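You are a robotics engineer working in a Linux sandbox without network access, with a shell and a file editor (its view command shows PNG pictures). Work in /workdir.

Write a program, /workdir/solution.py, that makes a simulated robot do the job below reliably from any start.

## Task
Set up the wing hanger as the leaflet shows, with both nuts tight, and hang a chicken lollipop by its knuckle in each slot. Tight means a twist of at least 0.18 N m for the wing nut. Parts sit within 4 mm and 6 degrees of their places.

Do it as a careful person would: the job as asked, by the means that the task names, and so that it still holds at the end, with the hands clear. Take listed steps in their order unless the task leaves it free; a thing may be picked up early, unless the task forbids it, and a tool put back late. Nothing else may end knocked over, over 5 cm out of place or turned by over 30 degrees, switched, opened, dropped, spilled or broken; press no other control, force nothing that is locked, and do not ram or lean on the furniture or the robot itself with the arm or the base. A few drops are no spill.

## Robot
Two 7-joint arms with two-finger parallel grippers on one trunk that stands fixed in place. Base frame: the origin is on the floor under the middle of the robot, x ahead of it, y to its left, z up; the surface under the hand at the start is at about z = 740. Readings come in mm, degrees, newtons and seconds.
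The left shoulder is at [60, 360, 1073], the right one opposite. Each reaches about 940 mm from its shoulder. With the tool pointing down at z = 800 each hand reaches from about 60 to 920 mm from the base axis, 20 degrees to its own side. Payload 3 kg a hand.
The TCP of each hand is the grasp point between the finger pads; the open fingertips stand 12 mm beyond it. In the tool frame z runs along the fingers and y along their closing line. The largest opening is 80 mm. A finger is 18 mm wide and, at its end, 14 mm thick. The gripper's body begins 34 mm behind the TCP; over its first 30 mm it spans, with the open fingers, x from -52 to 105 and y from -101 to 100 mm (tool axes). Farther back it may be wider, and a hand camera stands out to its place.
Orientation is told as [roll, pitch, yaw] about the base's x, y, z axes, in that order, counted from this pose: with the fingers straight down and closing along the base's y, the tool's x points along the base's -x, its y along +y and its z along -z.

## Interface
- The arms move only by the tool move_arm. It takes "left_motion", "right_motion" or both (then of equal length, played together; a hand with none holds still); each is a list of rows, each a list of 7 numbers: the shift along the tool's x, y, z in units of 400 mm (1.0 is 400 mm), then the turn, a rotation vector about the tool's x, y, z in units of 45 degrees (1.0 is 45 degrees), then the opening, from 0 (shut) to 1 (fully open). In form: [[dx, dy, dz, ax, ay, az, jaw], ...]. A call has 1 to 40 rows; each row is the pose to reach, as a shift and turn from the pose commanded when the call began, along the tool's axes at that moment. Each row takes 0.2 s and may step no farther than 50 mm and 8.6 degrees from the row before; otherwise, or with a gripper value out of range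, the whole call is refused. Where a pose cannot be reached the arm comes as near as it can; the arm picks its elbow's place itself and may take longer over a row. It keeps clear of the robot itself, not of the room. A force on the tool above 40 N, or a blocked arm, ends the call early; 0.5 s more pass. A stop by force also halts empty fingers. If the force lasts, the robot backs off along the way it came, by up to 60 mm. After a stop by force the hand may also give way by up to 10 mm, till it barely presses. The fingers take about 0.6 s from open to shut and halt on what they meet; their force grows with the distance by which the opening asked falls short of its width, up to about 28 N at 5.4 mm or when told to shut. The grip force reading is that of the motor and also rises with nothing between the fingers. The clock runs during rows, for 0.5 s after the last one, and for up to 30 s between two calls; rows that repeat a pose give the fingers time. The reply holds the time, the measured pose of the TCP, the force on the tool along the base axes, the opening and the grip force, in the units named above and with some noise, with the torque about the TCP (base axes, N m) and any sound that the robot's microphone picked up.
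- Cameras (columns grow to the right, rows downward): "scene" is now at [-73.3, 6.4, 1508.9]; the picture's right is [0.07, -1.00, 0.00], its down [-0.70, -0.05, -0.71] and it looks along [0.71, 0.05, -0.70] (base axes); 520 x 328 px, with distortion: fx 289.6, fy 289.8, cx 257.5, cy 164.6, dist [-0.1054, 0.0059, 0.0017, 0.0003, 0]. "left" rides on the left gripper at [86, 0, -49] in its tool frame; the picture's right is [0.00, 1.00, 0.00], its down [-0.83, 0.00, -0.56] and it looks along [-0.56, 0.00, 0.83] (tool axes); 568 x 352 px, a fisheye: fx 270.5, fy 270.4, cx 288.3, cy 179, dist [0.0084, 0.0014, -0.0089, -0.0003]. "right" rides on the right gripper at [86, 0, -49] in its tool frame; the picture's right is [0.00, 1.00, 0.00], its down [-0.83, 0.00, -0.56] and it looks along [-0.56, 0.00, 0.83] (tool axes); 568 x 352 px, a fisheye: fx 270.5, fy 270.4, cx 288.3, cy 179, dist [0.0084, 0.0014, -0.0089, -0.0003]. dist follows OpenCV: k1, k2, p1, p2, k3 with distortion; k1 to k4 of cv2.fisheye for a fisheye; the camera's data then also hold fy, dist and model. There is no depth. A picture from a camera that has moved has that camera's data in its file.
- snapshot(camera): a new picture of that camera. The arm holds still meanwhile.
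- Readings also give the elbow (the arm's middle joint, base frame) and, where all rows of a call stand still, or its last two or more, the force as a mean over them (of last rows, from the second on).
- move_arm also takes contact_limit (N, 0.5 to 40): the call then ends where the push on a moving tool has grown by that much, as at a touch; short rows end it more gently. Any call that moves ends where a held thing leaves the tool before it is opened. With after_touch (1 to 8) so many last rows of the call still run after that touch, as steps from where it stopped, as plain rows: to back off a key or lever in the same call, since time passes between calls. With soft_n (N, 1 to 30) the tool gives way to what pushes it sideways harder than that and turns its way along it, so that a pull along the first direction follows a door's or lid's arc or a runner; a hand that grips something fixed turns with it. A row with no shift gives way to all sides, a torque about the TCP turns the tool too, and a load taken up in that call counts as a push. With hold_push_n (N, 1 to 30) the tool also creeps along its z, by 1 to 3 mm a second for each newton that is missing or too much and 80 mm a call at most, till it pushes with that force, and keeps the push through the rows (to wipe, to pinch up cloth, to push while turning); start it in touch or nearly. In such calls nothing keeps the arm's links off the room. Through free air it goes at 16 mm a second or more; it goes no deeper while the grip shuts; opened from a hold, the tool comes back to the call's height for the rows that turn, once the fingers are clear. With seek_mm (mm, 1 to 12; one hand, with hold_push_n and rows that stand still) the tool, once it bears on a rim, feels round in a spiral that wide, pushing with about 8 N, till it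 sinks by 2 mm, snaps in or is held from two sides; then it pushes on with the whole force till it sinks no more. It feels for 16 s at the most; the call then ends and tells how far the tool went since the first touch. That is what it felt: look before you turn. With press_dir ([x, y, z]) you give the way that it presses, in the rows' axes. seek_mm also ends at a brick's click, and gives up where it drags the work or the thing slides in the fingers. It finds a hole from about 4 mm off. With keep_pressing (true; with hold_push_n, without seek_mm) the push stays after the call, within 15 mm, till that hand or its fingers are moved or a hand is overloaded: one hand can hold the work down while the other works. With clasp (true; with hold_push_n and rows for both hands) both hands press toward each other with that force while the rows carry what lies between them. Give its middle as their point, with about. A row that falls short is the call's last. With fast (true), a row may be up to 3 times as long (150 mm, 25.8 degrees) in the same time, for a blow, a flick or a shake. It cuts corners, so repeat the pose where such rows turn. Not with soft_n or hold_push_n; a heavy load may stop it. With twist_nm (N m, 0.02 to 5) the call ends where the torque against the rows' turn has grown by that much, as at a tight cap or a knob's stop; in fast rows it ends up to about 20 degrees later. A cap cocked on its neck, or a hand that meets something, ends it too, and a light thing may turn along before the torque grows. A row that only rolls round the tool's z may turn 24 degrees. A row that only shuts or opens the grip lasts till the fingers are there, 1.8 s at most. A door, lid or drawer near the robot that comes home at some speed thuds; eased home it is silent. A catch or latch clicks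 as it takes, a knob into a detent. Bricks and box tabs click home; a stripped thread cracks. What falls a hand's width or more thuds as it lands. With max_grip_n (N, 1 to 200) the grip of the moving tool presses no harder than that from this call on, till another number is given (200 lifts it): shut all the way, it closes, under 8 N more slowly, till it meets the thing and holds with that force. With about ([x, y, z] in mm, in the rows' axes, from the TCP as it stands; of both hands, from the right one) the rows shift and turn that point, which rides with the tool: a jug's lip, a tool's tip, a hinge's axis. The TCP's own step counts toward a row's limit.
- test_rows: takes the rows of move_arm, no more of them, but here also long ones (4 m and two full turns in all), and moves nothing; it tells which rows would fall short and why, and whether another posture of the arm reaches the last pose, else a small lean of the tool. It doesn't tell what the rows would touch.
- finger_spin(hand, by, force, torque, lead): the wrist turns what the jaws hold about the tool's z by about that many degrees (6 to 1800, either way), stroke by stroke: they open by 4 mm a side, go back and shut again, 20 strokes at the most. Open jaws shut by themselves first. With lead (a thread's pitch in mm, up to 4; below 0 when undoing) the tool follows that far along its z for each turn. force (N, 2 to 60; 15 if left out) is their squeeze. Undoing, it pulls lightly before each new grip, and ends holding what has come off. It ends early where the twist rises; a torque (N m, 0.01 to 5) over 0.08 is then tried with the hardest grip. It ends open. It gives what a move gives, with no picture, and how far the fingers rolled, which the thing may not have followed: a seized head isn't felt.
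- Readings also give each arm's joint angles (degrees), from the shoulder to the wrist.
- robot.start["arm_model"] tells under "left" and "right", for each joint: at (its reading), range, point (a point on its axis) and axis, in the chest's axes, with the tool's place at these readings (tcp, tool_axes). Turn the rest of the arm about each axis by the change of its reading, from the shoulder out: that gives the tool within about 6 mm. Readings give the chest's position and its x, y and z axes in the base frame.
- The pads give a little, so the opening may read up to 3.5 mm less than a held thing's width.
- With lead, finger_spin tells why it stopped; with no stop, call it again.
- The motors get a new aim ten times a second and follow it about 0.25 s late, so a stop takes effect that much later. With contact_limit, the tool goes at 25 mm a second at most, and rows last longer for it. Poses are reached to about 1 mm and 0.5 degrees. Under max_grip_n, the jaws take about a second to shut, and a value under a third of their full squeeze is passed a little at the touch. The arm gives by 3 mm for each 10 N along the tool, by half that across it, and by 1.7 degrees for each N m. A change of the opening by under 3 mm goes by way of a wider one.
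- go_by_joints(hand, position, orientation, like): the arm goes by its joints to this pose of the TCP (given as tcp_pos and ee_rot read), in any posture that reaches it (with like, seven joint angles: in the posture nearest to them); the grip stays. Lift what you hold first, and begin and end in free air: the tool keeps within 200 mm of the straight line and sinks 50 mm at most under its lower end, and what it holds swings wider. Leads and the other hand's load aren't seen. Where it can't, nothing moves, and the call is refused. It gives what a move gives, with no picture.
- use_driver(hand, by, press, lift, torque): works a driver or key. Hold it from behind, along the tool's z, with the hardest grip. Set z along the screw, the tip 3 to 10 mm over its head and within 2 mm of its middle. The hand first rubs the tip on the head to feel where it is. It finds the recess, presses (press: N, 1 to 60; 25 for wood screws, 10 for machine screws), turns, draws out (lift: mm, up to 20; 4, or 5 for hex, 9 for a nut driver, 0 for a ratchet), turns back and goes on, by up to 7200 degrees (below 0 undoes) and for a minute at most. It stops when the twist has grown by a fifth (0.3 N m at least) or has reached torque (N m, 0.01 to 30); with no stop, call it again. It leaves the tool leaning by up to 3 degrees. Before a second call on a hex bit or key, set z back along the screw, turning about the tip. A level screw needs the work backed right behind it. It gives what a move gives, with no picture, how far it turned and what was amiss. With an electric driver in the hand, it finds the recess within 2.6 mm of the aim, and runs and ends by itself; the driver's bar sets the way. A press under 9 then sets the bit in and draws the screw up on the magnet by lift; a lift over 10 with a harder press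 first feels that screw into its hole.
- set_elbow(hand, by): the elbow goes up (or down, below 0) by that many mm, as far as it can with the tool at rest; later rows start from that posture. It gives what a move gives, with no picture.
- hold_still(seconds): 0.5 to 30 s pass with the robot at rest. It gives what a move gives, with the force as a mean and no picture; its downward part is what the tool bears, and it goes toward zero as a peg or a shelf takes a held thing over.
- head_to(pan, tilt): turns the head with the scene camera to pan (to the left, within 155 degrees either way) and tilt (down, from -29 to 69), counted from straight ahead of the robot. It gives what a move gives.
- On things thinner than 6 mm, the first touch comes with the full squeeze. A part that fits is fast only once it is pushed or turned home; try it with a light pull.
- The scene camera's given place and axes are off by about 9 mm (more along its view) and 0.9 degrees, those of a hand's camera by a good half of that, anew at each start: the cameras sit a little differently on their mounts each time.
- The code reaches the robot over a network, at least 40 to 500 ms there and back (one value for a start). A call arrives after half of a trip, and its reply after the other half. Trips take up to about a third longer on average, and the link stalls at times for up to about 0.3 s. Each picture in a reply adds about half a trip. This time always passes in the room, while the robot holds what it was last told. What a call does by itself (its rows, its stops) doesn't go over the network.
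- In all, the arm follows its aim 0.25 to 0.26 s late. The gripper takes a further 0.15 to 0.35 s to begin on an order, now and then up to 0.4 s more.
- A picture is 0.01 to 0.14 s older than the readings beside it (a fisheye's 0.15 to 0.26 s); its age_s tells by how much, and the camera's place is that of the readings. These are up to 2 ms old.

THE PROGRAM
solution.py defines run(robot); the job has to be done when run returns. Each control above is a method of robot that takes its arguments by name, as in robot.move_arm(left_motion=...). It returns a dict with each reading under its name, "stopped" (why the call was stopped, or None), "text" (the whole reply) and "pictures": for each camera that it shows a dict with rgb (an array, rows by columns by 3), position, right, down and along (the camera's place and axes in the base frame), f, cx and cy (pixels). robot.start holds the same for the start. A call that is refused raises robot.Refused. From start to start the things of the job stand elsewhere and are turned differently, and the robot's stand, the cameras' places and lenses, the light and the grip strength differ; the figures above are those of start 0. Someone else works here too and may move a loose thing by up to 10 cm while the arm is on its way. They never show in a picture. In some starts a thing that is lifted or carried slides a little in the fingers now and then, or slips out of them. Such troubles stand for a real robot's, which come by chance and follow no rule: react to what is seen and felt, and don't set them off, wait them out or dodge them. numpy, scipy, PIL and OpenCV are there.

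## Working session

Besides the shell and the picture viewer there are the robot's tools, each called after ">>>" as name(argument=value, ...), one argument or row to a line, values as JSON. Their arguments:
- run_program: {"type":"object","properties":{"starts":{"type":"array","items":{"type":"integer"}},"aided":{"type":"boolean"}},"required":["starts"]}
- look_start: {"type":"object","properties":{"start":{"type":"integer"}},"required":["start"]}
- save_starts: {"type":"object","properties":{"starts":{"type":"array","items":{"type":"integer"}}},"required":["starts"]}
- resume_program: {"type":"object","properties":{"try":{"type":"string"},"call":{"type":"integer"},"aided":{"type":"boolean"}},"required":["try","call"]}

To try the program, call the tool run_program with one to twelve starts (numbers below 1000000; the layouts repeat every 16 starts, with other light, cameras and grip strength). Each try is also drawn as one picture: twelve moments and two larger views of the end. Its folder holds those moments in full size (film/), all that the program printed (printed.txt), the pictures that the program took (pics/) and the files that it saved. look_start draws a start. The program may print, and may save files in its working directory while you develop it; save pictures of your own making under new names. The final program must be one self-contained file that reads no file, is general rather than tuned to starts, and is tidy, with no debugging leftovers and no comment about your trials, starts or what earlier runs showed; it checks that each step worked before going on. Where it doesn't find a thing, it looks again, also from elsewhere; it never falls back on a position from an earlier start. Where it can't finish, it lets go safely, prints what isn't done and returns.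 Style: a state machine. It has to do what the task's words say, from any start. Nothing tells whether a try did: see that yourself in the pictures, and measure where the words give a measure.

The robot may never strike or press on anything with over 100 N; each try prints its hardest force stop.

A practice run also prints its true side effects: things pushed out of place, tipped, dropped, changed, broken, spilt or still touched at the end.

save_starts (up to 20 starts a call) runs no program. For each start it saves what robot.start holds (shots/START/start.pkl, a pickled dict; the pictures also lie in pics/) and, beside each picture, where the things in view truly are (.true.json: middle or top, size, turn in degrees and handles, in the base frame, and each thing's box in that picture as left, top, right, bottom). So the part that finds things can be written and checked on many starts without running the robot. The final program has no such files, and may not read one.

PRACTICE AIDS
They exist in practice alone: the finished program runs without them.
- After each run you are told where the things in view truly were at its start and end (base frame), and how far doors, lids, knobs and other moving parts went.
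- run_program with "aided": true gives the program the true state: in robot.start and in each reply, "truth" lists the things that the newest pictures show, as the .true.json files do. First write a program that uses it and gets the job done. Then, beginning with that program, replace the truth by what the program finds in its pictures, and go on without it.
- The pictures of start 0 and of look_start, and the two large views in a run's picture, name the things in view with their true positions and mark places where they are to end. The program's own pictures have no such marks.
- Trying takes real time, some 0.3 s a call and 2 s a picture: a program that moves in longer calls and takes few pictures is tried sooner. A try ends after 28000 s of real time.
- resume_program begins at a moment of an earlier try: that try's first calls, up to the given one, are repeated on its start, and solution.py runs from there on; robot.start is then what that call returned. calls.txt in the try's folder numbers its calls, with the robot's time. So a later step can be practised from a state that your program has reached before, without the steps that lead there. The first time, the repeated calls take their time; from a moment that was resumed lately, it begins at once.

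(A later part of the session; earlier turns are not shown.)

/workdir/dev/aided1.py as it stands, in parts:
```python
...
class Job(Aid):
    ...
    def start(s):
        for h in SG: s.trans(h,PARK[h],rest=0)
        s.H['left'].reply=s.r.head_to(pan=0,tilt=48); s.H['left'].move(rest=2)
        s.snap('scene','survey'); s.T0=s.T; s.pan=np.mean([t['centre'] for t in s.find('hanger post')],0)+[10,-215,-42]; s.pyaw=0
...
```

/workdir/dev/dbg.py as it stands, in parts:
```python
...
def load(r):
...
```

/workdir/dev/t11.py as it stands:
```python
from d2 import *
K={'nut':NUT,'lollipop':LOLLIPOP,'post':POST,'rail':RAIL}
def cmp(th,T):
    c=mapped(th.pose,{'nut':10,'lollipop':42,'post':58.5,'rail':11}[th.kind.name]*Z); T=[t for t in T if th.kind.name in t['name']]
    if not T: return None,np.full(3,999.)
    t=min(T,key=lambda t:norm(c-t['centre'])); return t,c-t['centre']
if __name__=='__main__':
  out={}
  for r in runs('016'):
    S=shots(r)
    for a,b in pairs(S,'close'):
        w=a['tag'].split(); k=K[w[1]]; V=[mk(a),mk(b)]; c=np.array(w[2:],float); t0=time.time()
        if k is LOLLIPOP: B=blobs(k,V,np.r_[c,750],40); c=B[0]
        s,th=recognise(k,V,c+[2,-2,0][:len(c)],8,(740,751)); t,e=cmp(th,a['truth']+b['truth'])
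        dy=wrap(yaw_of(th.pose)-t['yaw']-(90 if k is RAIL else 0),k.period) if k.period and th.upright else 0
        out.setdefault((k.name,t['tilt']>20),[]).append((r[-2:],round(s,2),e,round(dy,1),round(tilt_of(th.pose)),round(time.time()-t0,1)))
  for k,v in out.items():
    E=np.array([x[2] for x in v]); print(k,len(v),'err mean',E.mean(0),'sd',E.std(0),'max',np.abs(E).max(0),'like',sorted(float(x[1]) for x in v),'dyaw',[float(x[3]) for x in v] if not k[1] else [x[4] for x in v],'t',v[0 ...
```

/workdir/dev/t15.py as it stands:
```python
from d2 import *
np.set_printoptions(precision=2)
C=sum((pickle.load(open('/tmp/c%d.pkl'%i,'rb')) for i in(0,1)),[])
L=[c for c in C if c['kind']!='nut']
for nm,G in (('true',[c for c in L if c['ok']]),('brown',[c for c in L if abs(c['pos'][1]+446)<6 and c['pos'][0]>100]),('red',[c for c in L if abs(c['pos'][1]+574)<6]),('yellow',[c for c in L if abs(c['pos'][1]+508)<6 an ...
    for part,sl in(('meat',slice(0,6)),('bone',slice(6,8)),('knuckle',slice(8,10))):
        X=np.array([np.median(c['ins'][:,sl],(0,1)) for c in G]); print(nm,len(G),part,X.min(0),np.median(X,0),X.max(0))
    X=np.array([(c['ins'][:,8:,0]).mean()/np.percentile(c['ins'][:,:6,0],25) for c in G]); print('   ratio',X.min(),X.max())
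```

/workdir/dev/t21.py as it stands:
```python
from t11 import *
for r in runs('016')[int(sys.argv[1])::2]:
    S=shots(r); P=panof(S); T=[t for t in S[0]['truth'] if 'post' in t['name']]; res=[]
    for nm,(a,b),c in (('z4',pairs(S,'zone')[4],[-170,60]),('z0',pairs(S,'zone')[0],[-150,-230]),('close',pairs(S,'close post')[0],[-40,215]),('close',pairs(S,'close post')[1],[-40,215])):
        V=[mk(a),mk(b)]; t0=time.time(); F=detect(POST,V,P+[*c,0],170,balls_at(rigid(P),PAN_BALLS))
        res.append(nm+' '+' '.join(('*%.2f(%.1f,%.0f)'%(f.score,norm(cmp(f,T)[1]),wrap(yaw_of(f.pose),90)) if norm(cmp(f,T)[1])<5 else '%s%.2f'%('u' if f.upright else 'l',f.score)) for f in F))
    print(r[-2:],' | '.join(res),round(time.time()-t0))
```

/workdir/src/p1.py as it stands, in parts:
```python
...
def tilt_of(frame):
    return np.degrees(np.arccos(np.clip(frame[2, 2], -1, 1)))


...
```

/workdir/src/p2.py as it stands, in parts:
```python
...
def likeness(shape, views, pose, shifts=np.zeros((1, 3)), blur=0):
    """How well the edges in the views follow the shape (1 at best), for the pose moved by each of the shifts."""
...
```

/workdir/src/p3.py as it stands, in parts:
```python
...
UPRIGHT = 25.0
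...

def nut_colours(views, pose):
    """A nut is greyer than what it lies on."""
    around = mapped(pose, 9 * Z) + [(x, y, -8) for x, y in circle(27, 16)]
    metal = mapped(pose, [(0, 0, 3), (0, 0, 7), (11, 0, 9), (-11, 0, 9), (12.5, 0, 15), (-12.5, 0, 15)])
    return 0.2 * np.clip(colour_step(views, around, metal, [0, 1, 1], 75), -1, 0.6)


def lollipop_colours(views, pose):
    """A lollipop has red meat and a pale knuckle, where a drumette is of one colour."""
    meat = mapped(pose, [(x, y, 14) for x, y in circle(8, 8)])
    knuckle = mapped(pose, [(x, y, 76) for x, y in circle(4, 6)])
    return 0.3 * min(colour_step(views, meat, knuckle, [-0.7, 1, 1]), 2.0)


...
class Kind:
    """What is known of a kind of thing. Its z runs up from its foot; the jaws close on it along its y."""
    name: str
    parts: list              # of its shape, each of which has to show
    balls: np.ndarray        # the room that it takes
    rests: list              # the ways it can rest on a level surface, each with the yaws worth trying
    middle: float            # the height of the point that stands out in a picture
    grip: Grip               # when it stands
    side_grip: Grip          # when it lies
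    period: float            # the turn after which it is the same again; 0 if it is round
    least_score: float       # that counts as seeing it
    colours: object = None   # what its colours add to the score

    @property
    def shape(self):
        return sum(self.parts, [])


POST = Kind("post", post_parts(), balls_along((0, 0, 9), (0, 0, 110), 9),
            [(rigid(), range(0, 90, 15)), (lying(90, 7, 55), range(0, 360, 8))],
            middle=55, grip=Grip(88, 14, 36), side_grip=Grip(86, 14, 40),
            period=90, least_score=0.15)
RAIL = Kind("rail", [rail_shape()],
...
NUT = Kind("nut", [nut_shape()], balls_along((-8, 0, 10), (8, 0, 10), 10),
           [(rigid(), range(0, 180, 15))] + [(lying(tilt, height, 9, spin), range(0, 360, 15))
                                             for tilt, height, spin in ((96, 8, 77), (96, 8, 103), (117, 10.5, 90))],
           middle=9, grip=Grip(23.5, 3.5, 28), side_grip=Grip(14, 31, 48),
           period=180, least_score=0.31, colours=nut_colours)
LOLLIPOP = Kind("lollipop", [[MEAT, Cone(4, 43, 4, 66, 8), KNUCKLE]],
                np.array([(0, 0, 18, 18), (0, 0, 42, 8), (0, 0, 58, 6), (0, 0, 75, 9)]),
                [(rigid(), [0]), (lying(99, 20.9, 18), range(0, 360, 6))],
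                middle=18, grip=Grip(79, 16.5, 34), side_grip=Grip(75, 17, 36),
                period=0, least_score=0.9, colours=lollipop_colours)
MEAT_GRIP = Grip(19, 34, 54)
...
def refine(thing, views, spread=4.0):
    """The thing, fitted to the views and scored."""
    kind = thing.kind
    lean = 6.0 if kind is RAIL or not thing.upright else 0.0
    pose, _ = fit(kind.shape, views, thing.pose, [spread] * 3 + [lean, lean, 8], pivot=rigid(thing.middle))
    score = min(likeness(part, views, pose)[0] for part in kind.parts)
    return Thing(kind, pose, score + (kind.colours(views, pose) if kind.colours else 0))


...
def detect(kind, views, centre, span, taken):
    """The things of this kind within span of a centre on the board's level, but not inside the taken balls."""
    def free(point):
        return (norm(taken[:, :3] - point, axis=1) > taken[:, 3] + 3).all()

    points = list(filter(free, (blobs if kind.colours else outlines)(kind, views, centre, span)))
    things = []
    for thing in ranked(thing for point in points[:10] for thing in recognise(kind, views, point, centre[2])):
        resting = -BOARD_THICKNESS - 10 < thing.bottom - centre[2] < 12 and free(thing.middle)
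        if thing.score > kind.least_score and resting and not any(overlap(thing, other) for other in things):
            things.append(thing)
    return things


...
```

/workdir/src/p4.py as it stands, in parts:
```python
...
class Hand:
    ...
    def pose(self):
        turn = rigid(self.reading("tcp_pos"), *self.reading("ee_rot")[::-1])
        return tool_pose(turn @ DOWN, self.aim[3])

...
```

```bash
cd /workdir/src; python3 - <<'E'
s=open('p3.py').read()
s=s.replace('''def nut_colours(views, pose):''','''def post_marks(views, pose):
    """The edges of a lying post end where it does, unlike those of a board or a dish."""
    if tilt_of(pose) < UPRIGHT:
        return 0.0
    return -0.2 - likeness(POST.shape, views, pose, np.outer([-90, 90], pose[:3, 2]), 1).max()


def nut_marks(views, pose):''').replace('def lollipop_colours','def lollipop_marks')
s=s.replace("colours=nut_colours","marks=nut_marks").replace("colours=lollipop_colours","marks=lollipop_marks").replace("least_score=0.15","least_score=0.21, marks=post_marks")
s=s.replace("    colours: object = None   # what its colours add to the score","    marks: object = None     # what adds to its score besides its edges")
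s=s.replace("kind.colours(views, pose) if kind.colours","kind.marks(views, pose) if kind.marks").replace("(blobs if kind.colours else outlines)","(blobs if kind in (NUT, LOLLIPOP) else outlines)")
open('p3.py','w').write(s)
E
cd ../dev; sed -i "s/'\*%.2f(%.1f,%.0f)'%(f.score,norm(cmp(f,T)\[1\]),wrap(yaw_of(f.pose),90))/'*%.2f%s'%(f.score,cmp(f,T)[1])/" t21.py; (python3 t21.py 0 > /tmp/o0 2>&1 & python3 t21.py 1 > /tmp/o1 2>&1; wait); cat /tmp/o0 /tmp/o1
```

```text
16 z4  | z0 l0.24 | close *0.28[-0.3 -0.3  1.6] *0.28[ 0.4 -0.2  1.5] | close *0.31[ 0.6 -0.3  1.5] *0.28[ 0.5 -0.3  1.4] 9
19 z4  | z0  | close *0.32[-0.1 -0.   1.5] *0.32[-1.  -0.1  1.8] | close *0.32[ 0.4 -0.3  1. ] *0.31[ 0.3 -0.3  1.2] 9
25 z4  | z0  | close *0.35[-0.8  0.1  2.1] *0.27[-1.1  0.2  2.1] | close *0.36[-0.5  0.2  1.5] *0.33[-0.7  0.2  1.9] 11
30 z4  | z0  | close *0.26[-0.5 -0.   1.3] *0.25[-0.6 -0.2  1.2] | close *0.28[-0.4 -0.2  0.1] *0.27[-0.3 -0.2  0.8] 9
18 z4  | z0  | close *0.30[-0.1 -0.6  0.6] *0.30[ 0.  -0.6  0.6] | close *0.30[-0.2 -0.9  1. ] *0.30[-0.3 -0.8  0.8] 9
21 z4  | z0 u0.21 | close *0.34[-1.1  0.7  1.2] *0.33[-0.9  0.6  0.7] | close *0.37[-1.1  0.7  1. ] *0.26[-0.7  0.7  0.8] 10
26 z4  | z0  | close *0.40[ 0.1 -0.3  1.6] *0.37[ 0.1 -0.3  0.9] | close *0.39[ 0.1 -0.2  1.4] *0.37[ 0.3 -0.1  1.8] 10
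31 z4  | z0 l0.26 | close *0.38[-0.5  0.4  1.6] *0.31[-0.8  0.5  1.7] | close *0.35[-0.7  0.4  1.5] *0.34[-0.5  0.4  1.4] 9
```

```bash
cd /workdir; cat dev/probe.py | head -50; for r in runs/014_start11 runs/014_start4; do f=$r/log.txt; [ -f $f ] || f=$r/printed.txt; head -c 2500 $f; done
```

```text
from aided1 import *
def run(robot):
    j=Job(robot); j.start(); px,py=j.pan[:2]
    def J(h): r=j.H[h].reply; print('   J',r[h+'_joint angles'],'elbow',r[h+'_elbow'])
    if px==730 and py==-90:
        h='left'; H=j.H[h]; s=(px-170,py+40)
        for yaw in(-200,-170,-140,100,130,160):
            for p in((560,330,900),(700,0,900)):
                a=at(p,yaw); f=axes(H.aim); rows=[]
                for k in(.34,.67,1):
                    q=H.aim+(a-H.aim)*k; rows.append([*(f.T@(q[:3]-H.aim[:3])/400),0,0,-(q[3]-H.aim[3])/45,1])
                r=robot.test_rows(left_motion=rows); print(yaw,p,{k:(v[:260] if k=='text' else v) for k,v in r.items() if k!='pictures'} if yaw in(-200,160) else r['text'][:120])
        j.trans(h,at((*s,900),90)); J(h)
        for pi in(58,66,75,85): H.move(at((*s,860),90,pi),rest=1); H.log('tilt'); J(h)
        H.move(at((*s,900),90)); 
        f=[[0,0,0,0,0,k*.5,1] for k in range(1,11)]
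        try: H.reply=robot.move_arm(left_motion=f); H.log('225 roll'); J(h)
        except Exception as e: print(e)
    else:
        h='right'; H=j.H[h]; s=(480,-620)
        j.trans(h,at((*s,900),-90),jaw=20)
        for pi in(50,58,66,75,85):
            H.move(at((*s,850),-90,pi)); H.move(at((*s,800+(pi-50)*.6),-90,pi)); H.move(at((*s,745),-90,pi),pace=2.5,contact_limit=2.5); H.log('back'); J(h); H.move(up(H.aim,50))
        H.move(at((*s,880),-90)); s=(560,-680); H.move(at((*s,880),0))
        for pi in(-40,-50,-60):
            H.move(at((*s,850),0,pi)); H.move(at((*s,790-(pi+40)*1.5),0,pi)); H.move(at((*s,745),0,pi),pace=2.5,contact_limit=2.5); H.log('cam'); J(h); H.move(up(H.aim,50))
        for ro in(20,35,50):
            H.move(at((*s,850),0,0,ro)); H.move(at((*s,780+(ro-20)*1.3),0,0,ro)); H.move(at((*s,745),0,0,ro),pace=2.5,contact_limit=2.5); H.log('roll'); H.move(up(H.aim,50))
22s back r [479.9, -620.3, 754.7, -90.1, 50.1, -0.1] F [-1.5, 0.5, 0.9] T [0.0, 0.01, 0.01] gap 20.7 0.1 >> ['stopped in row 20 (right hand): TOUCH; cmd now lies on ']
   J [-39.9, 43.3, -3.8, 107.8, 38.3, 73.4, 20.2] elbow [270.2, -543.7, 1245.7]
31s back r [480.5, -618.8, 760.0, -90.2, 57.6, -0.1] F [-0.1, 0.7, 1.9] T [-0.05, -0.04, 0.02] gap 20.7 0.0 >> ['stopped in row 20 (right hand): TOUCH; cmd now lies on ']
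   J [-42.1, 46.6, -3.2, 103.1, 39.2, 81.8, 20.0] elbow [269.3, -555.4, 1232.1]
39s back r [479.0, -621.6, 769.5, -89.4, 66.1, 0.6] F [-0.9, -0.3, -0.1] T [-0.02, 0.08, 0.0] gap 20.7 0.2 >> ['stopped in row 18 (right hand): TOUCH; cmd now lies on ']
   J [-45.1, 50.5, -2.4, 97.4, 40.0, 91.5, 20.0] elbow [269.8, -571.3, 1211.7]
47s back r [480.8, -619.9, 778.7, -90.3, 75.0, -0.3] F [-0.5, -0.5, -0.6] T [0.01, 0.0, -0.05] gap 20.7 0.1 >> ['stopped in row 17 (right hand): TOUCH; cmd now lies on ']
   J [-47.6, 55.0, -1.0, 91.6, 41.2, 100.9, 21.4] elbow [266.9, -589.1, 1188.7]
54s back r [479.6, -619.6, 787.8, -90.5, 84.9, -0.6] F [0.2, 0.4, 0.3] T [0.0, 0.01, 0.0] gap 20.7 0.1 >> ['stopped in row 15 (right hand): TOUCH; cmd now lies on ']
   J [-50.5, 60.2, 0.7, 85.7, 42.8, 110.5, 23.0] elbow [259.8, -601.9, 1158.9]
69s cam r [560.9, -679.6, 758.4, -0.4, -40.0, 0.6] F [0.5, 0.2, 0.5] T [-0.01, 0.01, 0.0] gap 20.7 0.1 >> ['stopped in row 14 (right hand): TOUCH; cmd now lies on ']
   J [-86.2, 61.2, 54.6, 126.5, 34.2, -19.6, -96.3] elbow [145.2, -655.3, 1182.3]
79s cam r [558.9, -679.5, 757.6, -0.1, -49.9, 0.0] F [-0.3, 0.8, 0.2] T [-0.02, -0.03, -0.03] gap 20.7 0.1 >> ['stopped in row 21 (right hand): TOUCH; cmd now lies on ']
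   J [-97.3, 75.6, 60.8, 129.1, 20.7, -25.7, -99.9] elbow [91.9, -681.5, 1111.5]
87s cam r [561.0, -679.9, 798.4, 0.3, -59.8, -0.1] F [-0.1, -0.6, 0.0] T [-0.01, -0.01, 0.0] gap 20.7 0.0 >> ['stopped in row 10 (right hand): TOUCH; cmd now lies on ']
   J [-106.3, 83.5, 66.4, 133.1, 13.1, -26.1, -102.6] elbow [42.0, -684.7, 1076.9]
94s roll r [559.4, -681.1, 762.8, -0.2, -0.2, 19.7] F [-0.2, 0.1, 0.4] T [-0.01, 0.01, 0.05] gap 20.7 0.1 >> ['stopped in row 9 (right hand): TOUCH; cmd now lies on t']
102s roll r [560.0, -679.5, 767.8, 0.1, -0.2, 34.8] F [-1.4, 0.2, 1.1] T [-0.12, 0.03, -0.06] gap 20.7 0.1 >> ['stopped in row 15 (right hand): TOUCH; cmd now lies on ']
109s roll r [560.8, -680.2, 792.8, 0.1, 0.2, 50.0] F [0.1, -0.9, 1.1] T [-0.07, -0.05, 0.01] gap 20.7 0.1 >> ['stopped in row 13 (right hand): TOUCH; cmd now lies on -200 (560, 330, 900) {'stopped': None, 'text': 'every row is in reach', 'every row is in reach': '', 'truth': [{'name': 'hanger post', 'centre': [685.0, 125.0, 808.0], 'size': [14.0, 14.0, 117.0], 'yaw': -90.0, 'tilt': 0, 'foot_top_z': [750.0, 867.0]}, {'name': 'hanger post', 'centre': [755.0, 125.0, 808.0], 'size': [14.0, 14.0, 117.0], 'yaw': -90.0, 'tilt': 0, 'foot_top_z': [750.0, 867.0]}, {'name': 'slotted rail', 'centre': [580.0, -50.0, 761.0], 'size': [280.0, 90.0, 22.0], 'yaw': -90.0, 'tilt': 0, 'foot_top_z': [750.0, 772.0]}, {'name': 'chicken lollipop', 'centre': [575.0, -389.0, 796.0], 'size': [36.0, 36.0, 84.0], 'yaw': 99.0, 'tilt': 0, 'foot_top_z': [754.0, 838.0]}, {'name': 'chicken lollipop', 'centre': [599.0, -555.0, 754.0], 'size': [36.0, 36.0, 84.0], 'yaw': -5.0, 'tilt': 99, 'foot_top_z': [726.0, 781.0]}, {'name': 'chicken lollipop', 'centre': [716.0, -401.0, 796.0], 'size': [36.0, 36.0, 84.0], 'yaw': 0.0, 'tilt': 0, 'foot_top_z': [754.0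, 838.0]}, {'name': 'chicken lollipop', 'centre': [771.0, -400.0, 796.0], 'size': [36.0, 36.0, 84.0], 'yaw': -90.0, 'tilt': 0, 'foot_top_z': [754.0, 838.0]}, {'name': 'chicken lollipop', 'centre': [490.0, -309.0, 782.0], 'size': [36.0, 36.0, 84.0], 'yaw': 28.0, 'tilt': 0, 'foot_top_z': [740.0, 824.0]}, {'name': 'chicken lollipop', 'centre': [637.0, -330.0, 796.0], 'size': [36.0, 36.0, 84.0], 'yaw': -90.0, 'tilt': 0, 'foot_top_z': [754.0, 838.0]}, {'name': 'chicken lollipop', 'centre': [704.0, -330.0, 796.0], 'size': [36.0, 36.0, 84.0], 'yaw': -90.0, 'tilt': 0, 'foot_top_z': [754.0, 838.0]}, {'name': 'chicken lollipop', 'centre': [771.0, -330.0, 796.0], 'size': [36.0, 36.0, 84.0], 'yaw': -90.0, 'tilt': 0, 'foot_top_z': [754.0, 838.0]}, {'name': 'wing nut', 'centre': [538.0, 131.0, 760.0], 'size': [32.0, 16.0, 20.0], 'yaw': -65.0, 'tilt': 0, 'foot_top_z': [750.0, 770.0]}, {'name': 'wing nut', 'centre': [583.0, 172.0, 760.0], 'size': [32.0, 16.0, 20.0], 'yaw': 145.0, 'tilt': 0, 'foot_top_z': [750.0, 770.0]}, {'name': 'steel dish', 'centre': [670.0, -365.0, 756.0], 'size': [150.0, 280.0, 12.0], 'yaw': -90.0, 'tilt': 0, 'foot_top_z': [750.0, 762.0]}]}
-200 (700, 0, 900) {'stopped': None, 'text': 'every row is in reach', 'every row is in reach': '', 'truth': [{'name': 'hanger post', 'centre': [685.0, 125.0, 808.0], 'size': [14.0, 14.0, 117.0], 'yaw': -90.0, 'tilt': 0, 'foot_top_z': [750.0, 867.0]}, {'name': 'hanger post', 'centre': [755.0, 125.0, 808.0], 'size': [14.0, 14.0, 117.0], 'yaw': -90.0, 'tilt': 0, 'foot_to
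```

```bash
cd /workdir; f=runs/014_start4/log.txt; [ -f $f ] || f=runs/014_start4/printed.txt; sed -e "s/'truth'.*//" $f | cut -c1-330 | tail -n +3; python3 -c "
import pickle,numpy as np
s=pickle.load(open('shots/8/start.pkl','rb')); m=s['arm_model']['left']
for k,v in m.items(): print(k,np.round(v,2).tolist())"
```

```text
-170 (560, 330, 900) every row is in reach
-170 (700, 0, 900) every row is in reach
-140 (560, 330, 900) every row is in reach
-140 (700, 0, 900) every row is in reach
100 (560, 330, 900) every row is in reach
100 (700, 0, 900) every row is in reach
130 (560, 330, 900) every row is in reach
130 (700, 0, 900) left hand would fall short: row 3 (row 3: joint 7 at its end (1 is at the shoulder); short by 29.0 mm and 7.0 degrees; a
160 (560, 330, 900) {'stopped': None, 'text': 'every row is in reach', 'every row is in reach': '', 
160 (700, 0, 900) {'stopped': None, 'text': 'left hand would fall short: row 3 (row 3: joint 7 at its end (1 is at the shoulder); short by 98.0 mm and 29.0 degrees; another posture of the arm reaches the last pose)', 'left hand would fall short': 'row 3 (row 3: joint 7 at its end (1 is at the shoulder); short by 98.0 mm and 29.0
   J [71.5, 34.3, -36.2, 103.8, 25.9, 50.4, 113.0] elbow [180.9, 155.5, 1294.8]
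16s tilt l [560.8, -50.2, 859.7, 90.1, 57.9, -0.3] F [-0.8, -0.6, -0.1] T [0.0, 0.03, -0.04] gap 80.0 0.0
   J [39.4, 31.9, -8.8, 114.7, 98.6, 50.0, 41.1] elbow [251.6, 217.2, 1299.1]
18s tilt l [560.3, -50.2, 860.4, 89.8, 65.9, -0.5] F [-0.6, -0.2, -0.3] T [0.03, -0.02, -0.01] gap 80.0 0.0
   J [35.8, 33.2, -7.3, 115.2, 103.9, 57.3, 35.1] elbow [261.8, 229.1, 1293.8]
19s tilt l [560.5, -49.5, 859.8, 90.4, 74.9, 0.1] F [-0.6, -0.7, 0.4] T [0.0, 0.03, 0.02] gap 80.0 0.1
   J [31.8, 35.7, -5.6, 115.2, 108.2, 66.3, 29.9] elbow [279.1, 233.1, 1283.7]
20s tilt l [560.5, -49.6, 860.7, 90.3, 84.8, -0.0] F [-0.2, -0.8, 0.8] T [0.0, 0.01, 0.0] gap 80.0 0.0
   J [27.7, 39.2, -3.5, 114.5, 111.5, 76.2, 25.4] elbow [295.9, 243.4, 1263.7]
26s 225 roll l [560.4, -50.3, 899.5, 225.0, 0.0, 0.3] F [0.3, -0.1, 0.7] T [0.0, 0.02, -0.02] gap 80.0 0.0
   J [34.1, 28.6, 5.7, 105.1, -3.8, 46.2, -93.3] elbow [241.6, 227.8, 1311.7]
at [7.41, 3.75, 4.96, 120.68, -0.39, 55.58, 12.6]
range [[-164.0, 164.0], [-99.0, 99.0], [-164.0, 164.0], [6.0, 174.0], [-164.0, 164.0], [-33.0, 179.0], [-209.0, 119.0]]
point [[60.0, 360.0, 0.0], [60.0, 360.0, 0.0], [80.5, 357.3, 315.3], [160.9, 339.7, 309.9], [515.7, 261.1, 160.9], [515.7, 261.1, 160.9], [601.6, 241.9, 53.9]]
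axis [[0.0, 0.0, -1.0], [0.13, 0.99, 0.0], [-0.06, 0.01, -1.0], [0.21, 0.98, -0.01], [-0.81, 0.18, 0.57], [0.22, 0.98, 0.0], [0.0, 0.0, 1.0]]Traceback (most recent call last):
  File "<string>", line 4, in <module>
    for k,v in m.items(): print(k,np.round(v,2).tolist())
                                  ~~~~~~~~^^^^^
    return _wrapfunc(a, 'round', decimals=decimals, out=out)
    return _wrapit(obj, method, *args, **kwds)
    result = getattr(arr, method)(*args, **kwds)
numpy._core._exceptions._UFuncOutputCastingError: Cannot cast ufunc 'multiply' output from dtype('float64') to dtype('bool') with casting rule 'same_kind'
```

```bash
cd /workdir/dev; grep -l LEAFLET t*.py; cat t16.py; grep -n "leaflet\|LEAFLET" t14.py t15.py | cut -c1-260 | head
```

```text
from d2 import *
def leaf(W,H,lean): return [Placed([Edges(face(rectangle(H,W),0,14,-1))],rigid(pitch=-lean)@rigid((H/2,0,0)))]
D=[];ims=[]
for r in runs('016'):
    S=shots(r); P=panof(S); v=mk(S[0]); p0=find_pan(v,np.array([650,0,750.]),330)
    pan,c=fit(PAN_SHAPE,[v],p0,[1e-3]*3+[0,0,0,8,8,8,1,1,1]); 
    # aim the camera so that the pan lies where it is
    a,b=(unit((p-v.eye)@v.axes) for p in(P,p0[:3,3])); v.remount(np.r_[0,0,0,np.degrees(np.cross(b,a))]); pan,c=fit(PAN_SHAPE,[v],rigid(P),[10,10,0,0,0,3]); 
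    sh=leaf(420,315,74); best=(0,None); t0=time.time(); shifts=grid(130,6)
    for yaw in range(-24,25,3):
        p=rigid(P+[170,50,-10],yaw); s=likeness(sh,[v],p,shifts,1.5)
        if s.max()>best[0]: best=(s.max(),rigid(shifts[s.argmax()])@p)
    V=[v]+[mk(d) for d in S if d['tag']=='cal'][::7]
    p,_=fit(sh,V[:1],best[1],[15,15,0,0,0,5],(8,6,4,3,2)); D.append([V,p]); print(r[-2:],pan[:3,3]-P,round(best[0],2),p[:3,3]-P,round(yaw_of(p),1),round(time.time()-t0,1))
q=np.array([420,315,74.])
def cost(q):
    sh=leaf(*q); return -np.mean([likeness(sh,V,fit(sh,V,p,[15,15,0,0,0,5],(8,5,3,2))[0],blur=1)[0] for V,p in D])
for st in(4,4,2,1):
    for k in(0,1,2):
        f=[cost(q+np.eye(3)[k]*st*j*(1,1,.5)[k]) for j in(-2,-1,0,1,2)]; q[k]+=st*(np.argmin(f)-2)*(1,1,.5)[k]
    print(q,min(f))
sh=leaf(*q)
for V,p in (D[1],D[3],D[5]):
    p=fit(sh,V[:1],p,[15,15,0,0,0,5],(8,5,3,2))[0]; ims+=[draw(v,[(sh,p)]) for v in V[:2]]
sheet(ims[::2]+ims[1::2],'a.png',3)
```

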